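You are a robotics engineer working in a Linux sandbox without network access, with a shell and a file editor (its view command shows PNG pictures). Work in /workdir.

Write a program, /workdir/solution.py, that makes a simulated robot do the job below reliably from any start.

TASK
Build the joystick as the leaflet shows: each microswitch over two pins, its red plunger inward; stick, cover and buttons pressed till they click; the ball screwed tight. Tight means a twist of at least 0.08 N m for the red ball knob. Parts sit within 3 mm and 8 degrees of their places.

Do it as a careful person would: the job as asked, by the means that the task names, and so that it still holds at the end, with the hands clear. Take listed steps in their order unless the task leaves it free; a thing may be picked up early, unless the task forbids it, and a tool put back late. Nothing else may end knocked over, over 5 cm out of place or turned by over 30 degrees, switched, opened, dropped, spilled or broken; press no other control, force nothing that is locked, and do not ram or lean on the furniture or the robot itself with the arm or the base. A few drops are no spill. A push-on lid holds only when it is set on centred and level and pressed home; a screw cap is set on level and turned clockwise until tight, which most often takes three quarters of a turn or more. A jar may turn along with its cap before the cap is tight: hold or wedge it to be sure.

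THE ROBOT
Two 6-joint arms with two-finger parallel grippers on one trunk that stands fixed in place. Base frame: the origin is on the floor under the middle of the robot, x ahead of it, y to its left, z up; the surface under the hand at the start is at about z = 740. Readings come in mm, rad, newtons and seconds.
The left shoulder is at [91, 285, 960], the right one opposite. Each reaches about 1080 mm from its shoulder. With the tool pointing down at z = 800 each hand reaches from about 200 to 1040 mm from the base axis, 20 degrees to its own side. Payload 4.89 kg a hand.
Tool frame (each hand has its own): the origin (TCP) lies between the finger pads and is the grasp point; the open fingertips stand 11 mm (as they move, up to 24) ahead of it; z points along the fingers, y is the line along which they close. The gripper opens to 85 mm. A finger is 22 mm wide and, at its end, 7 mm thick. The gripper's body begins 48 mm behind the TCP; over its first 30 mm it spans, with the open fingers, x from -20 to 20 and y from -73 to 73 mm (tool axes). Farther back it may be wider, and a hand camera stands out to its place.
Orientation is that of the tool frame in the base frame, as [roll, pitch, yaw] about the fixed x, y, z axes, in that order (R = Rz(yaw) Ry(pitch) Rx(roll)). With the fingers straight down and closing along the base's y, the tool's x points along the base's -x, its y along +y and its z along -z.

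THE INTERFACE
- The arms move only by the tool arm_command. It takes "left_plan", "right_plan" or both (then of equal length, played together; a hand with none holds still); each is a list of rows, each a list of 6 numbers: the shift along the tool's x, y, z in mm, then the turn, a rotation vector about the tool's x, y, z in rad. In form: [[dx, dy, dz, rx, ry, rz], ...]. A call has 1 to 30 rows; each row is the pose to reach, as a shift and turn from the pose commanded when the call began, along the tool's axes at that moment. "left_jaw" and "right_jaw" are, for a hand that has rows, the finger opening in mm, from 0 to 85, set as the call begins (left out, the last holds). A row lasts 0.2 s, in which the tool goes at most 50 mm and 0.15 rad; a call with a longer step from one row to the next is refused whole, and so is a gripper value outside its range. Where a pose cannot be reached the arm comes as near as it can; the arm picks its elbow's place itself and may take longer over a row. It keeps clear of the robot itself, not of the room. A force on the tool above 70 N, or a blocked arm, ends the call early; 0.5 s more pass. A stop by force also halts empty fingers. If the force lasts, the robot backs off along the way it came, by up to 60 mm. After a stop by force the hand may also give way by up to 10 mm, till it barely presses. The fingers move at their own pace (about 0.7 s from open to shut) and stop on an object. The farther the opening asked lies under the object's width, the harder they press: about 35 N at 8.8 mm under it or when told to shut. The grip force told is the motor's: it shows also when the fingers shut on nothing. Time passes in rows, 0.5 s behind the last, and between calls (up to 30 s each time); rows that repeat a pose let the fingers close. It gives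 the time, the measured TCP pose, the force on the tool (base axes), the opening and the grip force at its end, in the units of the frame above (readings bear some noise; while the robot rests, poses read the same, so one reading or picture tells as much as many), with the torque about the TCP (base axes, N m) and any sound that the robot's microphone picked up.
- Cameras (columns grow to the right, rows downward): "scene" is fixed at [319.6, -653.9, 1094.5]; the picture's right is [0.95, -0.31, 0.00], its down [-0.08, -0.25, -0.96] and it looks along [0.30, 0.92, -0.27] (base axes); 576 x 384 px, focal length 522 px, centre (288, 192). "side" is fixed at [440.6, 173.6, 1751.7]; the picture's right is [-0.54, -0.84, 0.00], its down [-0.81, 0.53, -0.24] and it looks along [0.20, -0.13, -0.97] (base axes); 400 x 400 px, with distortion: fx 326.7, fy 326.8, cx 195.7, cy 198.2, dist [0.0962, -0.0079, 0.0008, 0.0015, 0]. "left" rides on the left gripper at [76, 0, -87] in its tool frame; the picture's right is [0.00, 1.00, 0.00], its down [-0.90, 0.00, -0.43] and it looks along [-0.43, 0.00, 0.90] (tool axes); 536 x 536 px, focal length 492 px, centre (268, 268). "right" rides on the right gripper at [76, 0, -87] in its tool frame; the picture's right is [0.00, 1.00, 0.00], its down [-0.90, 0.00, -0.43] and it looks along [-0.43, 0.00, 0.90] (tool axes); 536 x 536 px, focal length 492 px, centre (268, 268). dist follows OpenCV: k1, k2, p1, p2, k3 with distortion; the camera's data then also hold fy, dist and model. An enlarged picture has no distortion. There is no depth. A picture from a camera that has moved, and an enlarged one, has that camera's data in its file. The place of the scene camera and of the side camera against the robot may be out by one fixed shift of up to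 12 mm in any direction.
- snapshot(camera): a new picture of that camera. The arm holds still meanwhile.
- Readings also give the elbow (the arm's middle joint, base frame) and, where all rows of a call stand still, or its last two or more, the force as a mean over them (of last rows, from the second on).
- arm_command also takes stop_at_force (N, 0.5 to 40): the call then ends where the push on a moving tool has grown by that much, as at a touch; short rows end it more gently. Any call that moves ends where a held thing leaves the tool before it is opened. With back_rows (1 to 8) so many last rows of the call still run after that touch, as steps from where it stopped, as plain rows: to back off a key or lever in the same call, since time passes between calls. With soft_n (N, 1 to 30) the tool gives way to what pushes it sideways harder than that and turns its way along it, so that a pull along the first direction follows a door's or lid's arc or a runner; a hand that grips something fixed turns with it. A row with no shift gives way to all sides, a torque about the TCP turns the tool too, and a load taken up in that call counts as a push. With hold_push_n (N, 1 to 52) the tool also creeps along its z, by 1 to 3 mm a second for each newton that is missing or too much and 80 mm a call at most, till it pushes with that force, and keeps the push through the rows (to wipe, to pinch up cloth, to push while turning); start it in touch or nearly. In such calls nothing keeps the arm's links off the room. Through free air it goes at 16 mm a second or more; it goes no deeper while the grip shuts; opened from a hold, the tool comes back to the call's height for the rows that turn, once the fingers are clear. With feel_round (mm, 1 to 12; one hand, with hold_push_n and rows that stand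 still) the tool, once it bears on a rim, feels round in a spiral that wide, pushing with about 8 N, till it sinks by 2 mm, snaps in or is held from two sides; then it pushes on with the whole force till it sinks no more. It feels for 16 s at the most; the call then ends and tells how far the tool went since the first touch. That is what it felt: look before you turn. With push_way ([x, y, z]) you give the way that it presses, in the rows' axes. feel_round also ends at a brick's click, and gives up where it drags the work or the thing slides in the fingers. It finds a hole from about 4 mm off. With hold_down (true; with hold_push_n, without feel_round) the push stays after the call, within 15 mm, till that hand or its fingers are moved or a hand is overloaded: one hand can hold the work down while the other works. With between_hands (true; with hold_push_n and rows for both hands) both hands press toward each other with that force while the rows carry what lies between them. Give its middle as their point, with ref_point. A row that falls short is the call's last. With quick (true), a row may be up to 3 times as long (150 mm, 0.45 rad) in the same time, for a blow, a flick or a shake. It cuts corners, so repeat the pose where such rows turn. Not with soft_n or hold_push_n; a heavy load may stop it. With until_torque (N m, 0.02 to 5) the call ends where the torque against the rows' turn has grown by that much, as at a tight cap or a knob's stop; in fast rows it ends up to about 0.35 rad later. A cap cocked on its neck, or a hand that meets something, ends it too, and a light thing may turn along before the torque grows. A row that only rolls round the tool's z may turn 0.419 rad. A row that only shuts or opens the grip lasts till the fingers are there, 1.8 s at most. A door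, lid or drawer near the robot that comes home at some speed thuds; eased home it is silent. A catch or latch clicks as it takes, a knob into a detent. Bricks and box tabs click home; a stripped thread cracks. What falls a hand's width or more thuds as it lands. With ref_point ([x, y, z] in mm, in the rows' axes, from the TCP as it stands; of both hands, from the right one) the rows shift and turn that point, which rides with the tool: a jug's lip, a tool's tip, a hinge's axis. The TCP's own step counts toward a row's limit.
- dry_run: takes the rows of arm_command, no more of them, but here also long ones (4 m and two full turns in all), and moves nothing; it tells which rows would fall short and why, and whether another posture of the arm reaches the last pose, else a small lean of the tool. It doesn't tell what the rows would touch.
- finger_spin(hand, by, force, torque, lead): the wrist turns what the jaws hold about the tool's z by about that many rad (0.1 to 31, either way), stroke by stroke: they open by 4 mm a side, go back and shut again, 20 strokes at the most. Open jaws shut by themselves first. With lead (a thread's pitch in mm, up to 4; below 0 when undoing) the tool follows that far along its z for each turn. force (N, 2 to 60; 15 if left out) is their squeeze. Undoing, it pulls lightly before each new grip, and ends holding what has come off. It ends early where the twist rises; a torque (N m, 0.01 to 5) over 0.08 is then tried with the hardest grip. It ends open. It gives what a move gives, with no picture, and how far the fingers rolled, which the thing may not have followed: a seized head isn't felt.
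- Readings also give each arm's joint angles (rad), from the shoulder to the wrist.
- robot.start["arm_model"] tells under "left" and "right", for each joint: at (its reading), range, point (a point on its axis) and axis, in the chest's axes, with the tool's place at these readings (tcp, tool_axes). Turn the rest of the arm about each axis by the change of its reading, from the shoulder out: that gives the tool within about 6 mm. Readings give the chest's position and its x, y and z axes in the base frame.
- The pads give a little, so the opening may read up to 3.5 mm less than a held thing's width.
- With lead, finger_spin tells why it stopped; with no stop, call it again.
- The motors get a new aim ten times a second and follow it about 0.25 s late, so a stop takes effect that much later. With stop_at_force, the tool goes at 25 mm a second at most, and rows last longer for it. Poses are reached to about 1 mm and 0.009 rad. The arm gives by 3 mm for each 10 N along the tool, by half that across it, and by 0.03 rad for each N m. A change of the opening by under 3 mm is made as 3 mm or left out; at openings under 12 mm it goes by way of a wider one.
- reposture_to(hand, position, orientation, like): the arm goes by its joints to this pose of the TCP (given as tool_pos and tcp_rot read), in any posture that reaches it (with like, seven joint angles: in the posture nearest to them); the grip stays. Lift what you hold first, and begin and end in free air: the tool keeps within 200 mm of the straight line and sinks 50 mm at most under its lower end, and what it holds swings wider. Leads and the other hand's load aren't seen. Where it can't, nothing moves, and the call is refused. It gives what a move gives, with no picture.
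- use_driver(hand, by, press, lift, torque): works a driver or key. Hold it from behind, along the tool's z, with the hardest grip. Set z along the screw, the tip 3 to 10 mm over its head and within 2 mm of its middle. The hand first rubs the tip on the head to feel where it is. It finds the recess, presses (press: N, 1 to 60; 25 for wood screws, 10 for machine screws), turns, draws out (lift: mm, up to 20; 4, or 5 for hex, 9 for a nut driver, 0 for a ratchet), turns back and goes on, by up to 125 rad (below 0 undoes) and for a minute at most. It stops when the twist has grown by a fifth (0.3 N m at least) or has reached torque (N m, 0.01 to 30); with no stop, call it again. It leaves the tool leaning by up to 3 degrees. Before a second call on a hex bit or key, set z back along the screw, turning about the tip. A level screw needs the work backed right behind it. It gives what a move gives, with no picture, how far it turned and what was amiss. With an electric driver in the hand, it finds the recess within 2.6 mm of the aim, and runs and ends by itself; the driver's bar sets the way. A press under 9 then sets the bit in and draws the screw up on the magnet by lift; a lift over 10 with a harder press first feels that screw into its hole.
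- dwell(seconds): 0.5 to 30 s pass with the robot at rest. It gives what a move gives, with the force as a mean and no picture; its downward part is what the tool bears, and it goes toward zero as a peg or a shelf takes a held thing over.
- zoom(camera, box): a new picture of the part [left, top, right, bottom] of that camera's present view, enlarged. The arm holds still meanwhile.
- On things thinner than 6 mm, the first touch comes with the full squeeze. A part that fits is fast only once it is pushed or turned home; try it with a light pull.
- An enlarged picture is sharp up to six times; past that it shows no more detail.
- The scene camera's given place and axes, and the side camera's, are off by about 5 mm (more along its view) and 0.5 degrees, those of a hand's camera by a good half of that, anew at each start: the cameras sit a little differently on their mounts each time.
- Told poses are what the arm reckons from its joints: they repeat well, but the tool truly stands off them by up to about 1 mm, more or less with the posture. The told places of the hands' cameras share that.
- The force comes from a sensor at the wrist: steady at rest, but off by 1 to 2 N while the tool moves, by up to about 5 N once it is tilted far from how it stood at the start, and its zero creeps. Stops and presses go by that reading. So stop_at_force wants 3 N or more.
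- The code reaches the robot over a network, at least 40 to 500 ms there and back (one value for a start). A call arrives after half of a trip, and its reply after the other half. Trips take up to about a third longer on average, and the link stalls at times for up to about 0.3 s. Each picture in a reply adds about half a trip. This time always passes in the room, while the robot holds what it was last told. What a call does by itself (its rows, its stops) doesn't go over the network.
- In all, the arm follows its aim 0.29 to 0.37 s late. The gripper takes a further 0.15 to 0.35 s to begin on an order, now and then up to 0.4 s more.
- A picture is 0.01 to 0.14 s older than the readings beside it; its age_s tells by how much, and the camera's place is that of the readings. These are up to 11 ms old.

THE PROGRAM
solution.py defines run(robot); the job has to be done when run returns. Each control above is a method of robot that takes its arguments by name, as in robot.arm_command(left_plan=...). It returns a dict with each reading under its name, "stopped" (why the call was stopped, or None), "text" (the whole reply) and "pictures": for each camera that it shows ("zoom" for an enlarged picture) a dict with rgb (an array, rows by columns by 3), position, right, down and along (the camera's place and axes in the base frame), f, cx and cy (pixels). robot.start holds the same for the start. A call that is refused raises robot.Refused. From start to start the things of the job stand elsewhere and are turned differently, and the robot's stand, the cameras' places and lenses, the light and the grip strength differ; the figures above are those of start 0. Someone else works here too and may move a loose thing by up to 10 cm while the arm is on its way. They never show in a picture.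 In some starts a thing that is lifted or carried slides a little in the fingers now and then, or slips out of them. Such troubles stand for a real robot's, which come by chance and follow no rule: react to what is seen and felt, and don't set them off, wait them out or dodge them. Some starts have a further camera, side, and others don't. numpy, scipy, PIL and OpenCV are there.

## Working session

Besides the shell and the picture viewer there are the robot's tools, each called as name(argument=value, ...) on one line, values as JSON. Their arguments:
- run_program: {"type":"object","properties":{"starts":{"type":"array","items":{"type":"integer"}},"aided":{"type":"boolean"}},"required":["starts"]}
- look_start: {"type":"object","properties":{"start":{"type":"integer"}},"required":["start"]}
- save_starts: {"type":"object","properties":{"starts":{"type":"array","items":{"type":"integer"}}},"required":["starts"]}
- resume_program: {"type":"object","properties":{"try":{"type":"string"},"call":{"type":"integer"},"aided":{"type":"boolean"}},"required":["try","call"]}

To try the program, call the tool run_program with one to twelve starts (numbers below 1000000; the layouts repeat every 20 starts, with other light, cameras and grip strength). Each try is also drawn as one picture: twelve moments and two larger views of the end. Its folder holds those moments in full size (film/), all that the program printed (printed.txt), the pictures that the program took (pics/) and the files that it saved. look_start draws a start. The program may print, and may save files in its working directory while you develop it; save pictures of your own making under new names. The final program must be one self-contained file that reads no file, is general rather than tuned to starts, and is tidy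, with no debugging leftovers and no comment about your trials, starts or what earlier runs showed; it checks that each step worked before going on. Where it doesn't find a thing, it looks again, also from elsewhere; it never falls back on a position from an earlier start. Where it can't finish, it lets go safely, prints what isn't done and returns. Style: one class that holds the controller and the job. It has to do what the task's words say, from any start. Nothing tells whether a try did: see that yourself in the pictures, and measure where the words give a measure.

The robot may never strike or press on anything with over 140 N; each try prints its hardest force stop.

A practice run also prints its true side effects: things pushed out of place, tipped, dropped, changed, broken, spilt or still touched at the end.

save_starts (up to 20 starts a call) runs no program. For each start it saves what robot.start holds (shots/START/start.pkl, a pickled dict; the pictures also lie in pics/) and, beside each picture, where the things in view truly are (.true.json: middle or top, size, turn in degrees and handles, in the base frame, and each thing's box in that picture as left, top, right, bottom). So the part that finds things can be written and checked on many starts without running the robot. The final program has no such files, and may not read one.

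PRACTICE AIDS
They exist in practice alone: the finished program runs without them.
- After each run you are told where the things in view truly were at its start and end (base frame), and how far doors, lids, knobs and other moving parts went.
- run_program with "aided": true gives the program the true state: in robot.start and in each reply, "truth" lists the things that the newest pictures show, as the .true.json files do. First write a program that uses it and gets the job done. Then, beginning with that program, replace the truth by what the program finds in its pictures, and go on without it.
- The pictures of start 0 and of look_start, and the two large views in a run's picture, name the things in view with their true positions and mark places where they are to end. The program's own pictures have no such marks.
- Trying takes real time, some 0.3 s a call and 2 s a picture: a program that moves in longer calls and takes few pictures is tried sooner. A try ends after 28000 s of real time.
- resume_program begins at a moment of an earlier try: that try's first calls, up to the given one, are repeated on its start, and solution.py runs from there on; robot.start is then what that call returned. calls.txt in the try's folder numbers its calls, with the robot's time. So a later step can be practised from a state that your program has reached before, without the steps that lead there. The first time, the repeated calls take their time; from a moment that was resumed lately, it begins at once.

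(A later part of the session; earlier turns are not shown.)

```bash
cd /workdir; ls; ls src dev runs; wc -l src/*; cat dev/build.sh; cat src/a_head.py src/b_shapes.py
```

```text
__pycache__
dev
pics
runs
shots
solution.py
src
start0
tools_list.py
dev:
base10.pkl
build.sh
col.py
g1.py
lib0.py
m1.py
m2.py
m3.py
m4.py
m5.py
meas.py
mont.py
off.py
sol.py
t1.py

runs:
002_start10
003_start10
004_start10
005_start10
005_start11
005_start4

src:
a_head.py
b_shapes.py
c_vision.py
   67 src/a_head.py
  219 src/b_shapes.py
  268 src/c_vision.py
  554 total
#!/bin/bash
# build.sh [devtail]: concatenates the sources into solution.py
cd /workdir; cat src/?_*.py > solution.py; cp solution.py dev/sol.py
if [ -n "$1" ]; then cat dev/$1 >> solution.py; fi
python3 -m py_compile solution.py
"""Builds the joystick kit with two arms, guided by the hand cameras.

Lengths are in mm, angles in rad, poses are 4 x 4 matrices. A part's own frame has its origin
under its middle, with z up when the part stands as it is built in.
"""
from types import SimpleNamespace

import cv2
import numpy as np
from scipy.optimize import least_squares
from scipy.spatial.transform import Rotation

TABLE = 740.0
SIDE = {"left": 1, "right": -1}
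FINGERS_DOWN = np.diag([-1.0, 1.0, -1.0, 1.0])
PICTURE = 536


# ---------------------------------------------------------------- poses

def frame(x=0.0, y=0.0, z=0.0, yaw=0.0, pitch=0.0, roll=0.0):
    pose = np.eye(4)
    pose[:3, :3] = Rotation.from_euler("xyz", [roll, pitch, yaw]).as_matrix()
    pose[:3, 3] = x, y, z
    return pose


def inverse(pose):
    return np.linalg.inv(pose)


def carry(pose, points):
    return np.asarray(points, float) @ pose[:3, :3].T + pose[:3, 3]


def raised(pose, height):
    return frame(z=height) @ pose


def from_steps(steps):
    """The pose (or poses) of a shift and a rotation vector."""
    steps = np.asarray(steps, float)
    pose = np.tile(np.eye(4), steps.shape[:-1] + (1, 1))
    pose[..., :3, :3] = Rotation.from_rotvec(steps[..., 3:]).as_matrix()
    pose[..., :3, 3] = steps[..., :3]
    return pose


def to_steps(pose):
    return np.r_[pose[:3, 3], Rotation.from_matrix(pose[:3, :3]).as_rotvec()]


def wrap(angle):
    return (angle + np.pi) % (2 * np.pi) - np.pi


def heading(pose):
    return np.arctan2(-pose[0, 1], pose[1, 1])


def apart(a, b):
    """The distance of two poses as seen from above."""
    return np.linalg.norm(a[:2, 3] - b[:2, 3])


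def lean(pose):
    return np.arccos(min(1.0, abs(pose[2, 2])))


# ---------------------------------------------------------------- the shapes of the kit

# What tells the inside of an edge from its outside, as weights on red, green and blue.
EITHER, LIGHTER, DARKER, REDDER, YELLOWER, GREYER = range(6)
CONTRASTS = np.array([[0, 0, 0], [.33, .33, .33], [-.33, -.33, -.33], [.7, -.5, -.2],
                      [.4, .4, -.8], [-.7, 0, .7]], np.float32)
# An edge shows always, or only on the side that is turned to, or away from, the camera.
ALWAYS, NEAR, FAR = 0, 1, -1
QUARTERS = np.arange(4) * np.pi / 2


def circle(radius, x=0.0, y=0.0, count=16):
    turn = np.arange(count) * 2 * np.pi / count
    return np.c_[x + radius * np.cos(turn), y + radius * np.sin(turn)]


def oblong(length, width, x=0.0, y=0.0):
    return np.array([[-1, -1], [1, -1], [1, 1], [-1, 1]]) * [length / 2, width / 2] + [x, y]


def turned(points, yaw):
    return np.asarray(points, float) @ frame(yaw=yaw)[:2, :2].T


def along(corners, spacing, margin=0.0):
    """Points and directions along a closed outline, leaving a margin at each corner."""
    points, directions = [], []
    for a, b in zip(corners, np.roll(corners, -1, axis=0)):
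        length = np.linalg.norm(b - a)
        count = max(1, round((length - 2 * margin) / spacing))
        reach = margin + (np.arange(count) + 0.5) * (length - 2 * margin) / count
        points.append(a + np.outer(reach, (b - a) / length))
        directions.append(np.tile((b - a) / length, (count, 1)))
    return np.vstack(points), np.vstack(directions)


def edge(corners, z, contrast, side=ALWAYS, spacing=2.0, margin=0.0):
    """Edge samples, each a row of: point, direction (inside on its left), contrast, side."""
    points, directions = along(corners, spacing, margin)
    ones = np.ones(len(points))
    return np.c_[points, z * ones, directions, 0 * ones, contrast * ones, side * ones]


def rim(radius, z, contrast, side=ALWAYS, x=0.0, y=0.0, count=32):
    corners = circle(radius / np.cos(np.pi / count), x, y, count)
    return edge(corners, z, contrast, side, spacing=1e3)


def patch(length, width, spacing, x=0.0, y=0.0):
    axes = [np.linspace(-s / 2, s / 2, max(2, round(s / spacing) + 1)) for s in (length, width)]
    return np.stack(np.meshgrid(*axes), -1).reshape(-1, 2) + [x, y]


def fence(length, width, spacing, x=0.0, y=0.0):
    return along(oblong(length, width, x, y), spacing)[0]


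def prism(corners, bottom, top):
    """An upright convex solid: its corners, the planes that bound it and points on its skin."""
    def at(points, z):
        return np.c_[points, np.full(len(points), z)]
    _, directions = along(corners, 1e3)
    normals = np.c_[directions[:, 1], -directions[:, 0]]
    planes = np.r_[np.c_[at(normals, 0), -(normals * corners).sum(1)],
                   [[0, 0, 1, -top], [0, 0, -1, bottom]]]
    outline = np.r_[corners, along(corners, 6)[0]]
    levels = np.linspace(bottom, top, 2 + int((top - bottom) / 10))
    return SimpleNamespace(corners=np.r_[at(corners, bottom), at(corners, top)], planes=planes,
                           skin=np.vstack([at(outline, z) for z in levels]))


def shape(solids, edges=(), drums=(), ball=None, colours=(), grid=1.5, period=2 * np.pi):
    """A part's model.

    drums are upright cylinders whose flanks show: (x, y, radius, bottom, top, contrast).
    colours tell what a view from above shows: (colour, heights, points); with several heights
    the colour may lie at any one of them. After the turn period the part looks the same.
    """
    skin = np.vstack([solid.skin for solid in solids])
    return SimpleNamespace(solids=solids, edges=np.vstack([np.empty((0, 8)), *edges]),
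                           drums=list(drums), ball=ball, colours=colours, grid=grid, period=period,
                           skin=skin, height=skin[:, 2].max(),
                           radius=np.linalg.norm(skin[:, :2], axis=1).max())


DECK = 21.0
PINS = [turned(pin, yaw) for yaw in QUARTERS for pin in ((4.5, -16.5), (-16.5, -25.5))]
FIRE = [(-48.0, 38.0), (48.0, 38.0)]
ARROWS = [turned([(28, -5.2), (37.3, 0), (28, 5.2)], yaw) for yaw in QUARTERS]

SHAPES = {
    "base": shape(
        [prism(oblong(140, 120), 0, 11), prism(oblong(131, 111), 11, DECK - 0.3),
         *(prism(circle(3, x, 0, 8), DECK, 43) for x in (-48, 48)),
         *(prism(circle(1.2, *pin, 4), DECK, 29) for pin in PINS)],
        [*(rim(11, z, REDDER, side, *at) for at in FIRE for z, side in ((22, FAR), (DECK, NEAR))),
         edge(oblong(133.3, 113.3), 18.75, LIGHTER, spacing=6, margin=3),
         edge(oblong(128.8, 108.8), DECK, EITHER, spacing=9, margin=3),
         edge(oblong(8.2, 8.2), 20, DARKER, NEAR, spacing=1.2, margin=1),
         edge(oblong(8.2, 8.2), 20, DARKER, FAR, spacing=1.2, margin=1)],
        drums=[(*pin, 1.4, 22, 27, DARKER) for pin in PINS],
        colours=[*(("reddish", [22], circle(7.7, *at, 8)) for at in FIRE),
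                 ("light", [DECK], np.r_[patch(116, 20, 15, 0, -36), patch(56, 10, 14, 0, 46)]),
                 ("table", [0, DECK], fence(156, 136, 25))],
        grid=2.0),
    "switch": shape(
        [prism(oblong(28, 16), 0, 10.3), prism(oblong(4.5, 2.4, 6, 9.2), 2.7, 7.6)],
        [edge(oblong(28, 16), 10.3, EITHER, margin=1.8),
         edge(oblong(28, 16), 0, DARKER, NEAR, spacing=3, margin=1.8),
         rim(1.65, 10.3, DARKER, x=10.5, y=4.5, count=16),
         rim(1.65, 10.3, DARKER, x=-10.5, y=-4.5, count=16),
         edge(oblong(3.45, 4.6, 5.15, 5.75), 10.3, REDDER, spacing=0.8, margin=0.5)[:-11],
         edge(oblong(3.45, 4.6, 5.15, 5.75), 10.3, REDDER, spacing=0.8, margin=0.5)[-4:]],
        colours=[("reddish", [10.3], np.array([[5.2, 5.8], [5.2, 7]])),
                 ("dark", [10.3], np.r_[patch(23, 2, 4, 0, -4.8), patch(9, 2, 4, -7, 4.8),
                                        patch(2, 9, 4, 11, 0)]),
                 ("table", [0, 10.3], fence(35, 23, 6))],
        grid=1.0),
    "stick": shape(
        [prism(oblong(7.8, 7.8), 0, 9.5), prism(oblong(20, 20), 9.5, 18),
         prism(circle(4.9, count=12), 18, 64), prism(circle(2.8, count=8), 64, 75)],
        [edge(oblong(20.1, 20.1), 18, EITHER, spacing=1.3, margin=1),
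         edge(oblong(20.1, 20.1), 9.5, EITHER, NEAR, margin=1),
         rim(2, 76, EITHER, count=16)],
        drums=[(0, 0, 5, 24, 62, EITHER), (0, 0, 2.93, 67, 74, EITHER)],
        colours=[("light", [18], fence(15, 15, 4)), ("table", [9.5, 18], fence(28, 28, 6))],
        grid=1.0, period=np.pi / 2),
    "plate": shape(
        [prism(oblong(112, 40), 0, 8)],
        [edge(oblong(112, 40), 8, EITHER, spacing=4, margin=5),
         edge(oblong(112, 40), 0, EITHER, NEAR, spacing=8, margin=5),
         rim(8.9, 8, EITHER, count=24),
         *(rim(3.3, 8, EITHER, x=x, count=16) for x in (-48, 48))],
        colours=[("yellow", [8], fence(104, 32, 10)), ("table", [0, 8], fence(121, 49, 12))],
        grid=2.0, period=np.pi),
    "cover": shape(
        [prism(oblong(138, 118), 0, 35.5), prism(circle(22), 35.5, 47.5)],
        [*(edge(arrow, 36, REDDER, spacing=1.3, margin=1.2) for arrow in ARROWS),
         *(rim(11.8, 36, EITHER, x=x, y=y, count=24) for x, y in FIRE),
         rim(10, 48, EITHER, count=24),
         edge(oblong(139.2, 119.2), 35.4, EITHER, FAR, spacing=7, margin=6),
         edge(oblong(140, 120), 0, DARKER, NEAR, spacing=12, margin=6)],
        colours=[("warm", [36], np.array([turned([31, 0], yaw) for yaw in QUARTERS])),
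                 ("dark", [36], np.r_[fence(128, 108, 14), circle(16, count=6),
                                      circle(32, count=8)[1::2]]),
                 ("white", [36], patch(40, 3, 3, 0, -49)),
                 ("table", [0, 36], fence(154, 134, 20))],
        grid=2.0),
    "button": shape(
        [prism(circle(11.2), 0, 19), prism(circle(13.8), 19, 26), prism(circle(9.8), 26, 30)],
        [rim(14, 26, REDDER, FAR, count=48), rim(14, 19, EITHER, NEAR),
         rim(11.4, 1, REDDER, NEAR, count=48), rim(10, 29.8, EITHER, count=24)],
        drums=[(0, 0, 11.4, 2, 17, REDDER), (0, 0, 14, 19.5, 25.5, REDDER)],
        colours=[("red", [26], np.r_[circle(11.5), circle(6, count=6)]),
                 ("table", [5, 26], circle(16.5))],
        period=0),
    "washer": shape(
        [prism(circle(18.8), 0, 2), prism(circle(8.8), 2, 11.5)],
        [rim(19, 2, GREYER, FAR, count=48), rim(19, 2, LIGHTER, NEAR, count=48),
         rim(5.42, 12, DARKER), rim(8.4, 12, EITHER, NEAR)],
        colours=[("light", [2], circle(15.5)), ("table", [1], circle(23))],
        period=0),
    "ball": shape(
        [prism(circle(9), 0, 5), prism(circle(17.5), 5, 36)],
        ball=(18.5, 17.5),
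        colours=[("red", [18.5], np.r_[circle(15.5), circle(8, count=6)]),
                 ("table", [18.5], circle(23))],
        period=0),
    "holder": shape(
        [prism(oblong(44, 44), 0, 14)],
        [edge(oblong(43.6, 43.6), 14, EITHER, spacing=3, margin=2),
         edge(oblong(9, 9), 13, DARKER, spacing=1.5, margin=1)],
        colours=[("reddish", [14], fence(36, 36, 8)), ("table", [0, 14], fence(53, 53, 10))],
        period=np.pi / 2),
    "pack": shape(
        [prism(oblong(88, 52), 0, 26)],
        [edge(oblong(87, 51), 25.5, EITHER, FAR, spacing=4, margin=4),
         edge(oblong(88, 52), 0, DARKER, NEAR, spacing=4, margin=4)],
        colours=[("reddish", [26], patch(60, 4, 10, 0, 14)),
                 ("dark", [26], fence(83, 47, 10)), ("table", [0, 26], fence(100, 64, 14))],
        grid=2.0),
}


# ---------------------------------------------------------------- the hand

def fingertip(gap):
    """How far the fingertips stand ahead of the TCP at this opening."""
    return np.sqrt(57.15 ** 2 - (gap / 2 - 5.3) ** 2) - 32.4


def hand_boxes(gap):
    """The hand in its tool frame as boxes (low corner, high corner): fingers first."""
    tip, inner = fingertip(gap), gap / 2
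    boxes = []
    for half_x, near, far, low, high in ((11.3, 0, 7, 0, 39), (7.5, 7, 14.5, 7, 42),
                                         (16, 0, 35, 41, 62)):
        for side in (-1, 1):
            y = sorted((side * (inner + near), side * (inner + far)))
            boxes.append([[-half_x, y[0], tip - high], [half_x, y[1], tip - low]])
    span = max(68, inner + 35)
    boxes += [[[-20, -span, -100], [20, span, -46]], [[-42, -42, -260], [42, 42, -62]],
              [[40, -26, -125], [106, 26, -66]]]
    return np.array(boxes)


def box_corners(box):
    return np.array([[x, y, z] for x in box[:, 0] for y in box[:, 1] for z in box[:, 2]])


def clearance(boxes, pose, points):
    """The least distance between boxes that stand at this pose and a cloud of points."""
    local = carry(inverse(pose), points)
    local = local[np.abs(local[:, :2]).max(1) < 150][:, None]
    outside = np.maximum(boxes[:, 0] - local, local - boxes[:, 1])
    distance = np.linalg.norm(np.maximum(outside, 0), axis=2) + np.minimum(outside.max(2), 0)
    return distance.min(initial=100.0)
```

```bash
cd /workdir; cat src/c_vision.py
```

```text
# ---------------------------------------------------------------- pictures

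def make_view(picture, tool, mount, gap, wood):
    """A hand camera's picture with its place, and with a mask of what the fingers hide."""
    view = SimpleNamespace(rgb=picture["rgb"].astype(np.float32), tool=tool, camera=tool @ mount,
                           f=picture["f"], centre=np.array([picture["cx"], picture["cy"]]) - 0.5,
                           gap=gap, wood=wood, slopes={}, colours=None,
                           hidden=np.zeros(picture["rgb"].shape[:2], np.uint8))
    view.brightness = np.sqrt(cv2.GaussianBlur(view.rgb.mean(2), (0, 0), 4) + 10)
    for box in hand_boxes(gap)[:6]:
        mask_out(view, carry(tool, box_corners(box + [[-1.5, -0.7, 0], [1.5, 0.7, 1.5]])))
    return view


def project(view, points):
    local = (points - view.camera[:3, 3]) @ view.camera[:3, :3]
    return local[..., :2] / np.maximum(local[..., 2:], 1) * view.f + view.centre


def mask_out(view, corners):
    hull = cv2.convexHull(np.clip(project(view, corners), -2e4, 2e4).round().astype(np.int32))
    cv2.fillConvexPoly(view.hidden, hull, 1)


def sample(image, pixels, outside=0.0):
    return cv2.remap(image, pixels.astype(np.float32), None, cv2.INTER_LINEAR,
                     borderMode=cv2.BORDER_CONSTANT, borderValue=outside)


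def log_colour(rgb):
    """Brightness, red over green and green over blue, as logarithms."""
    red, green, blue = cv2.split(np.log(cv2.GaussianBlur(rgb.astype(np.float32), (0, 0), 0.7) + 8))
    return green, red - green, green - blue


def wood_colour(rgb):
    """The table top's colour, which serves as the camera's white balance."""
    light, red, yellow = log_colour(rgb)
    wood = (red > 0.03) & (red < 0.55) & (yellow > 0.18) & (yellow < 0.7) & (light > 3.8)
    return np.array([np.median(channel[wood]) for channel in (light, red, yellow)])


def colour_maps(view):
    """For each colour that the shapes name, how well every pixel fits it (0 to 1)."""
    def ramp(values, start, end):
        return np.clip((values - start) / (end - start), 0, 1)

    if view.colours is None:
        light, red, yellow = (c - np.float32(w) for c, w in zip(log_colour(view.rgb), view.wood))
        cool = -(0.16 * red + 0.25 * yellow) / 0.088
        wood = ramp(cool, 0.65, 0.4) * ramp(red, 0.2, 0.1) * ramp(yellow, 0.25, 0.13)
        weight = wood * (view.hidden == 0)
        total, count = (cv2.blur(cv2.blur(image, (91, 91)), (91, 91))
                        for image in (light * weight, weight))
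        light = light - total / (count + 0.02)
        blue = ramp(cool, 1.45, 1.8) * ramp(light, -0.9, -0.6)
        grey = ramp(cool, 0.4, 0.7) * ramp(red, 0.06, -0.03) * (1 - blue)
        pure = ramp(red, 0.25, 0.45)
        view.colours = {
            "table": np.maximum(wood, blue),
            "dark": grey * ramp(light, 0.08, -0.12),
            "light": grey * ramp(light, -0.15, 0.05),
            "white": 0.35 + 0.65 * grey * ramp(light, -0.3, -0.05),
            "red": pure,
            "reddish": np.maximum(pure, ramp(red - 0.64 * yellow, 0.08, 0.2)),
            "warm": ramp(cool, 0.6, 0.2) * ramp(light, -0.8, -0.5),
            "yellow": ramp(yellow, 0.1, 0.22) * ramp(red, 0.25, 0.15) * ramp(light, -0.4, -0.1)}
        for image in view.colours.values():
            image[view.hidden > 0] = 0.4
    return view.colours


def search_colours(view, model, centre, reach, floor=TABLE):
    """The best places for a model near centre, by its colours: a list of (score, pose)."""
    probes = [np.linalg.norm(points, axis=1).max() for _, _, points in model.colours]
    border = int(max(probes) / model.grid) + 2
    half = int(reach / model.grid) + border
    ticks = np.arange(-half, half + 1) * model.grid
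    x, y = np.meshgrid(centre[0] + ticks, centre[1] + ticks)
    layers = [np.max([sample(colour_maps(view)[colour],
                             project(view, np.stack([x, y, np.full_like(x, floor + z)], -1)), 0.4)
                      for z in heights], axis=0) for colour, heights, _ in model.colours]

    size = 2 * int(probes[0] / model.grid) + 3
    likely = cv2.dilate(layers[0], np.ones((size, size), np.uint8)) > 0.6
    likely[:border] = likely[-border:] = likely[:, :border] = likely[:, -border:] = False
    count = max(1, int(model.period * model.radius / model.grid / 2))
    yaws = np.arange(count) * model.period / count
    cell, turn = (a.ravel() for a in np.meshgrid(np.flatnonzero(likely), np.arange(count)))
    score = np.ones(len(cell), np.float32)
    for layer, (_, _, points) in zip(layers, model.colours):
        shifts = np.array([np.round(turned(points, yaw) / model.grid) for yaw in yaws], int)
        match = sum(layer.ravel()[cell + shift[turn]] for shift in (shifts @ [1, len(ticks)]).T)
        match = match / len(points)
        keep = match > 0.45
        cell, turn, score = cell[keep], turn[keep], (score * match)[keep]

    found = []
    while len(cell) and len(found) < 8:
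        best = score.argmax()
        at = x.flat[cell[best]], y.flat[cell[best]]
        found.append((score[best] ** (1 / len(layers)), frame(*at, floor, yaws[turn[best]])))
        keep = np.hypot(x.flat[cell] - at[0], y.flat[cell] - at[1]) > 0.9 * model.radius
        cell, turn, score = cell[keep], turn[keep], score[keep]
    return found


def outline(model, eye):
    """A model's edge samples for a camera at eye, with the contours of its round bodies."""
    edges = model.edges
    facing = ((eye[:2] - edges[:, :2]) * edges[:, [4, 3]] * [1, -1]).sum(1)
    rows = [edges[edges[:, 7] * facing >= 0, :7]]
    for x, y, radius, bottom, top, contrast in model.drums:
        distance = np.hypot(eye[0] - x, eye[1] - y)
        if distance > max(2 * radius, 0.15 * abs(eye[2] - top)):
            levels = np.linspace(bottom, top, int((top - bottom) / 2.5) + 1)
            for side in (-1, 1):
                turn = np.arctan2(eye[1] - y, eye[0] - x) + side * np.arccos(radius / distance)
                flank = x + radius * np.cos(turn), y + radius * np.sin(turn)
                rows.append([[*flank, z, 0, 0, side, contrast] for z in levels])
    if model.ball:
        height, radius = model.ball
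        sight = eye - [0, 0, height]
        ratio = radius / np.linalg.norm(sight)
        axes = Rotation.align_vectors([sight], [[0, 0, 1]])[0]
        ring = rim(radius * np.sqrt(1 - ratio ** 2), radius * ratio, REDDER, count=64)
        rows.append(np.c_[axes.apply(ring[:, :3]) + [0, 0, height], axes.apply(ring[:, 3:6]),
                          ring[:, 6]])
    return np.vstack(rows)


def shadowed(points, eye, planes):
    """Which points a convex solid, given by its planes, hides from the eye."""
    start = points @ planes[:, :3].T + planes[:, 3] + 0.25
    change = (eye - points) @ planes[:, :3].T
    crossing = -start / np.where(np.abs(change) < 1e-9, 1e-9, change)
    enter = np.where(change <= -1e-9, crossing, 0).max(1, initial=0)
    leave = np.where(change > -1e-9, crossing, 1).min(1, initial=1)
    return enter < leave


def visible_edges(view, parts, others=(), held=False):
    """Points, directions and contrasts of what a view shows of parts, each a (model, pose)."""
    eye = view.camera[:3, 3]
    rows = []
    for model, pose in parts:
        local = outline(model, carry(inverse(pose), eye))
        rows.append(np.c_[carry(pose, local[:, :3]), local[:, 3:6] @ pose[:3, :3].T, local[:, 6]])
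    rows = np.vstack(rows)
    pixels = project(view, rows[:, :3])
    shown = (np.abs(pixels - PICTURE / 2) < PICTURE / 2 - 4).all(1)
    free = sample(view.hidden, pixels[None])[0] == 0
    if held:
        in_tool = carry(inverse(view.tool), rows[:, :3])
        free |= np.abs(in_tool[:, 1]) < view.gap / 2 - 0.7
    rows = rows[shown & free]
    for model, pose in [*parts, *others]:
        if model.ball and len(parts) == 1 and model is parts[0][0]:
            continue
        for solid in model.solids:
            rows = rows[~shadowed(rows[:, :3], eye, solid.planes @ inverse(pose))]
    return rows[:, :3], rows[:, 3:6], CONTRASTS[rows[:, 6].astype(int)]


def outward(view, points, directions):
    """The pixels of edge points and the normals there that point out of the part."""
    pixels = project(view, points)
    tangent = project(view, points + 0.1 * directions) - pixels
    tangent /= np.linalg.norm(tangent, axis=-1, keepdims=True) + 1e-9
    return pixels, tangent[..., ::-1] * [-1, 1]


def edge_strength(view, blur, pixels, normals, contrasts):
    """The height of the colour step across pixels, in the sense that contrasts asks for."""
    if blur not in view.slopes:
        smooth = cv2.GaussianBlur(view.rgb, (0, 0), blur)
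        view.slopes[blur] = [cv2.Sobel(smooth, -1, *order, scale=np.hypot(blur, 0.8) / 3.2)
                             for order in ((1, 0), (0, 1))]
    normals = normals.astype(np.float32)
    step = sum(sample(slope, pixels) * normals[..., [axis]]
               for axis, slope in enumerate(view.slopes[blur]))
    return np.where(contrasts.any(-1), np.maximum(0, -(step * contrasts).sum(-1)),
                    np.sqrt((step ** 2).mean(-1)))


def edge_offsets(view, pixels, normals, contrasts, reach):
    """How far along its normal each expected edge is truly seen; NaN where it is not."""
    ticks = np.arange(-round(2 * reach) - 1, round(2 * reach) + 2) / 2
    line = pixels[:, None] + ticks[:, None] * normals[:, None]
    strength = np.mean([edge_strength(view, 0.8, line + shift * normals[:, None, ::-1] * [1, -1],
                                      normals[:, None], contrasts[:, None])
                        for shift in (-1.2, 0, 1.2)], axis=0)
    strength /= sample(view.brightness, pixels[:, None], 10.0)
    before, middle, after = strength[:, :-2], strength[:, 1:-1], strength[:, 2:]
    peaks = (middle >= before) & (middle > after) & (middle > 0.55)
    rank = peaks * middle / (middle + 2) * np.exp(-(ticks[1:-1] / reach) ** 2)
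    best = np.arange(len(pixels)), rank.argmax(1)
    bend = np.minimum(before[best] - 2 * middle[best] + after[best], -1e-6)
    offsets = ticks[1:-1][best[1]] + np.clip((before[best] - after[best]) / bend, -1, 1) / 4
    return np.where(peaks[best], offsets, np.nan)


def fit_edges(view, parts, pivot, spread, others=(), held=False):
    """Moves parts as one body onto their edges in the view.

    spread holds the likely error of each shift and turn about the frame pivot. Returns the
    motion, and the share of the expected edges that the view then bears out.
    """
    def motion(steps):
        return pivot @ from_steps(steps) @ inverse(pivot)

    def edges_at(steps):
        moved = [(model, motion(steps) @ pose) for model, pose in parts]
        return visible_edges(view, moved, others, held)

    spread = np.asarray(spread, float) + 1e-6
    steps = np.zeros(6)
    points, directions, contrasts = edges_at(steps)
    if len(points) < 20:
        return np.eye(4), 0.0
    scale = view.f / np.linalg.norm(points.mean(0) - view.camera[:3, 3])
    lever = np.linalg.norm(points - pivot[:3, 3], axis=1).mean()
    doubt = scale * max(spread[:3].max(), lever * spread[3:].max())

    # Random trials, drawn ever closer round the best ones, bring the edges within reach.
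    random = np.random.default_rng(0)
    few = slice(None, None, len(points) // 150 + 1)
    trials = np.r_[[steps], random.normal(size=(1200, 6)) * spread]
    for width in (0.3, 0.15, 0.07, 0.04):
        moves = motion(trials)
        turns = moves[:, :3, :3].transpose(0, 2, 1)
        pixels, normals = outward(view, points[few] @ turns + moves[:, None, :3, 3],
                                  directions[few] @ turns)
        blur = float(np.clip(round(width * doubt / 2), 1, 5))
        strength = edge_strength(view, blur, pixels, normals, contrasts[few])
        strength /= sample(view.brightness, pixels, 10.0)
        score = (strength / (strength + 2)).mean(1) - 0.002 * ((trials / spread) ** 2).sum(1)
        best = trials[np.argsort(-score)[:12]]
        trials = np.r_[best, np.repeat(best, 30, 0) + random.normal(size=(360, 6)) * spread * width]
    steps = best[0]

    tolerance = max(1.0, 0.2 * scale)
    for reach in tolerance * np.array([3.5, 3, 2.5, 2, 2, 1.5, 1.5]):
        points, directions, contrasts = edges_at(steps)
        if len(points) < 20:
            return np.eye(4), 0.0
        pixels, normals = outward(view, points, directions)
        offsets = edge_offsets(view, pixels, normals, contrasts, reach)
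        back = carry(inverse(motion(steps)), points)
        slopes = np.array([((project(view, carry(motion(steps + 1e-2 * d), back)) - pixels)
                            * normals).sum(1) * 1e2 for d in np.diag(spread)]).T
        weight = np.nan_to_num(1 / (1 + (3 * offsets / reach) ** 2)) * 7 / np.sqrt(len(points))
        weight /= 0.3 * tolerance
        change = np.linalg.lstsq(np.r_[slopes * weight[:, None], np.eye(6)],
                                 np.r_[np.nan_to_num(offsets) * weight, -steps / spread],
                                 rcond=None)[0]
        steps = steps + change * spread
    return motion(steps), float(np.mean(np.abs(offsets) < tolerance))


def fit_standing(view, kind, pose, shift=2.0, turn=0.06, others=()):
    """The pose of an upright part that is expected near pose, and the edges' support for it."""
    model = SHAPES[kind]
    spread = [shift, shift, 0.5, 0, 0, turn if model.period else 0]
    motion, support = fit_edges(view, [(model, pose)], pose, spread, others)
    return motion @ pose, support
```

```bash
cd /workdir; cat dev/lib0.py; cat dev/off.py; cat dev/t1.py
```

```text
import numpy as np, cv2, json, time
from scipy.spatial.transform import Rotation as Rot
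CAM = np.array([76., 0, -87]); ALONG = np.array([-0.43, 0, 0.903])
def rz(a): return Rot.from_euler('z', a).as_matrix()
def down(yaw=0.0, pitch=0.0):
    return Rot.from_euler('ZY', [yaw, pitch], degrees=True).as_matrix() @ np.diag([-1.0, 1.0, -1.0])
def wrap(a): return (a + np.pi) % (2*np.pi) - np.pi
def heading(R): return np.arctan2(-R[0,1], R[1,1])
SIDE={'left':1,'right':-1}
def mid_yaw(h,p):
    dx,dy=p[0]-60,420-SIDE[h]*p[1]
    return -SIDE[h]*(np.arctan2(dy,dx)-np.arcsin(min(1,133.5/np.hypot(dx,dy))))
class Ctl:
    def __init__(s, robot, limit=300):
        s.r = robot; s.last = robot.start; s.n = 0; s.limit=limit; s.t0=time.time()
    def pose(s, h):
        return np.array(s.last[h+'_tool_pos'], float), Rot.from_euler('xyz', s.last[h+'_tcp_rot']).as_matrix()
    def call(s, name, **kw):
        s.n+=1
        if s.n>s.limit or s.last['time_s']>900 or time.time()-s.t0>1500: raise RuntimeError('budget')
        out = getattr(s.r, name)(**kw)
        if 'left_tool_pos' in out: s.last = out
        return out
    def rows(s, h, p, R, step=45., n=0):
        p0, R0 = s.pose(h); p=np.asarray(p,float)
        c0,c1=mid_yaw(h,p0),mid_yaw(h,p)
        dy=(c1+wrap(heading(R)-c1))-(c0+wrap(heading(R0)-c0))
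        w=Rot.from_matrix(R0.T@rz(-dy)@R).as_rotvec()
        n=max(n,1,int(np.ceil(max(np.linalg.norm(p-p0)/step,np.hypot(dy,np.linalg.norm(w))/0.13))))
        return [list(np.r_[R0.T@(p-p0)*t, Rot.from_matrix(R0.T@rz(dy*t)@R0@Rot.from_rotvec(w*t).as_matrix()).as_rotvec()]) for t in np.arange(1,n+1)/n]
    def move(s, h, p, R=None, jaw=None, step=45., settle=0, **kw):
        if R is None: R = s.pose(h)[1]
        for _ in range(3):
            rows = s.rows(h, p, R, step); rows+=[rows[-1]]*settle
            a = {h+'_plan': rows[:30]}
            if jaw is not None: a[h+'_jaw'] = jaw
            out = s.call('arm_command', **a, **kw)
            if len(rows) <= 30 or out['stopped']: break
        return out
    def both(s, goals, settle=0):
        n=min(30-settle,max(len(s.rows(h,*g)) for h,g in goals.items()))
        a={}
        for h,g in goals.items():
            r=s.rows(h,*g,n=n)[:n]; a[h+'_plan']=r+[r[-1]]*settle
        return s.call('arm_command',**a)
    def save(s, pic, name):
        cv2.imwrite(name+'.png', pic['rgb'][..., ::-1])
        d={k: (np.asarray(v).tolist()) for k, v in pic.items() if k != 'rgb'}
        d['read']={k:v for k,v in s.last.items() if k.endswith(('tool_pos','tcp_rot','finger_gap'))}
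        json.dump(d, open(name+'.json', 'w'))
    def snap(s, cam, name=None):
        out = s.call('snapshot', camera=cam); pic = out['pictures'][cam]
        if name: s.save(pic, name)
        return pic
    def zoom(s, cam, box, name=None):
        out = s.call('zoom', camera=cam, box=[int(round(b)) for b in box]); pic = out['pictures']['zoom']
        if name: s.save(pic, name)
        return pic
def project(pic, P):
    d = np.asarray(P, float) - pic['position']
    z = d @ pic['along']
    return np.stack([pic['cx'] + pic['f']*(d@pic['right'])/z, pic['cy'] + pic['f']*(d@pic['down'])/z], -1)
def view_pose(target, dist, pitch, yaw):
    R = down(yaw,pitch)
    cam = np.asarray(target, float) - dist * (R @ ALONG)
    return cam - R @ CAM, R
def zoom_at(c, h, P, size_mm, name):
    p, R = c.pose(h)
    pic = dict(position=p + R@CAM, along=R@ALONG, right=R@np.array([0,1.,0]), down=R@np.array([-0.903,0,-0.43]), f=492, cx=268, cy=268)
    u = project(pic, P); r = max(45, 492*size_mm/2/((np.asarray(P)-pic['position'])@pic['along']))
    r=min(r,267); u=np.clip(u,r,536-r)
    return c.zoom(h, [u[0]-r, u[1]-r, u[0]+r, u[1]+r], name)
def brief(c,h,tag):
    L=c.last
    print(tag, L['time_s'], round(time.time()-c.t0), L['stopped'], L[h+'_tool_pos'], L[h+'_tcp_rot'], L[h+'_wrist_force'], 'gap', L[h+'_finger_gap'], L[h+'_finger_force'], [l for l in L['text'].split('\n') if not l.startswith(('left','right','chest','time'))])
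import json,pickle,numpy as np,cv2,time,glob
import sol
from sol import *
NOM=np.eye(4); NOM[:3,:3]=np.c_[[0,1,0],[-.9031,0,-.4294],[-.4294,0,.9031]]; NOM[:3,3]=[76.3,0,-87]
def told(pic):
    T=np.eye(4); T[:3,:3]=np.c_[pic['right'],pic['down'],pic['along']]; T[:3,3]=pic['position']; return T
def toolof(r,h): return frame(*r[h+'_tool_pos'],*r[h+'_tcp_rot'][::-1])
def load(name):
    d=json.load(open(name+'.json')); p={k:(np.array(v) if isinstance(v,list) else v) for k,v in d.items()}
    p['rgb']=cv2.imread(name+'.png')[...,::-1].copy(); return p
def viewof(pic,r,h,e=np.zeros(6),wood=None):
    tool=toolof(r,h); return make_view(pic,tool,inverse(tool)@told(pic)@from_steps(e),r[h+'_finger_gap'],wood if wood is not None else wood_colour(pic['rgb']))
def draw(view,parts,held=False,others=(),im=None,col=(0,255,0)):
    if im is None:
        im=(255*(view.rgb[...,::-1]/255.)**.6).astype(np.uint8).copy()
        cs,_=cv2.findContours(view.hidden,cv2.RETR_LIST,cv2.CHAIN_APPROX_NONE); cv2.drawContours(im,cs,-1,(255,128,0),1)
    if parts:
        P,T,C=visible_edges(view,parts,others,held)
        if len(P):
            u,n=outward(view,P,T); sc=view.f/np.linalg.norm(P.mean(0)-view.camera[:3,3]); tol=max(1,.2*sc); off=edge_offsets(view,u,n,C,1.5*tol)
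            for q,o in zip(u,off): cv2.circle(im,(int(q[0]*16),int(q[1]*16)),14,col if abs(o)<tol else (0,0,255),-1,cv2.LINE_AA,4)
    return im
def sheet(ims,out,cols=4,scale=1):
    ims=list(ims)
    while len(ims)%cols: ims.append(ims[0]*0)
    a=np.vstack([np.hstack(ims[i:i+cols]) for i in range(0,len(ims),cols)])
    cv2.imwrite(out,cv2.resize(a,None,fx=scale,fy=scale,interpolation=cv2.INTER_AREA))
NAMES={'joystick base':'base','microswitch':'switch','yellow gate plate':'plate','white dust washer':'washer','steel stick':'stick','joystick cover':'cover','red fire button':'button','red ball knob':'ball','pink stick holder':'holder','black memory pack':'pack'}
def truth(s):
    T={}
    for f in glob.glob(f'/workdir/shots/{s%20}/pics/*.true.json'):
        for t in json.load(open(f))['things']:
            if t['name'] in NAMES:
                k=NAMES[t['name']]; P=frame(*t['centre'][:2],740,np.radians(t['yaw']))@{'switch':frame(3.5,-1.2),'base':frame(0,-2)}.get(k,np.eye(4))
                T[(k,tuple(t['centre']))]=(k,P)
    return list(T.values())
from off import *
V=[]
for s in(10,4,11):
    for h in SIDE:
        p=load(f'../runs/005_start{s}/survey_{h}'); V.append((s,h,viewof(p,p['read'],h)))
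for s in range(20):
    st=pickle.load(open(f'../shots/{s}/start.pkl','rb')); V.append((s,'right',viewof(st['pictures']['right'],st,'right')))
res={}
t0=time.time(); tt={}
for s,h,v in V:
    T=truth(s); c=v.camera[:3,3]+v.camera[:3,2]*(v.camera[2,3]-740)/-v.camera[2,2]
    for k,m in SHAPES.items():
        t1=time.time(); F=search_colours(v,m,c,330); tt[k]=tt.get(k,0)+time.time()-t1
        hit=set()
        for sc,P in F:
            if sc<.55: continue
            P2,sup=fit_standing(v,k,P)
            d=[(apart(P2,Q),i) for i,(n,Q) in enumerate(T) if n==k]; d,i=min(d) if d else (99,0)
            ye=abs(wrap((heading(P2)-heading(T[i][1]))*2*np.pi/m.period))*m.period/2/np.pi if m.period else 0
            good=d<9 and ye<.2
            if good: hit.add(i)
            near=min((apart(P2,Q),n) for n,Q in T)
            res.setdefault((k,good),[]).append((round(float(sc),2),round(sup,2),s,h[0])+(() if good else (near[1] if near[0]<30 else '-',)))
        for i,(n,Q) in enumerate(T):
            if n==k and i not in hit:
                u=project(v,carry(Q,m.skin))
                if (abs(u-268)<262).all() and sample(v.hidden,u[None]).max()==0: print('missed',s,h,k,Q[:2,3].round())
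print(time.time()-t0,{k:round(v/len(V),2) for k,v in tt.items()})
for k in sorted(res):
    r=sorted(res[k],key=lambda a:a[0]*a[1],reverse=not k[1]); print(k,len(r),r[:6])
```

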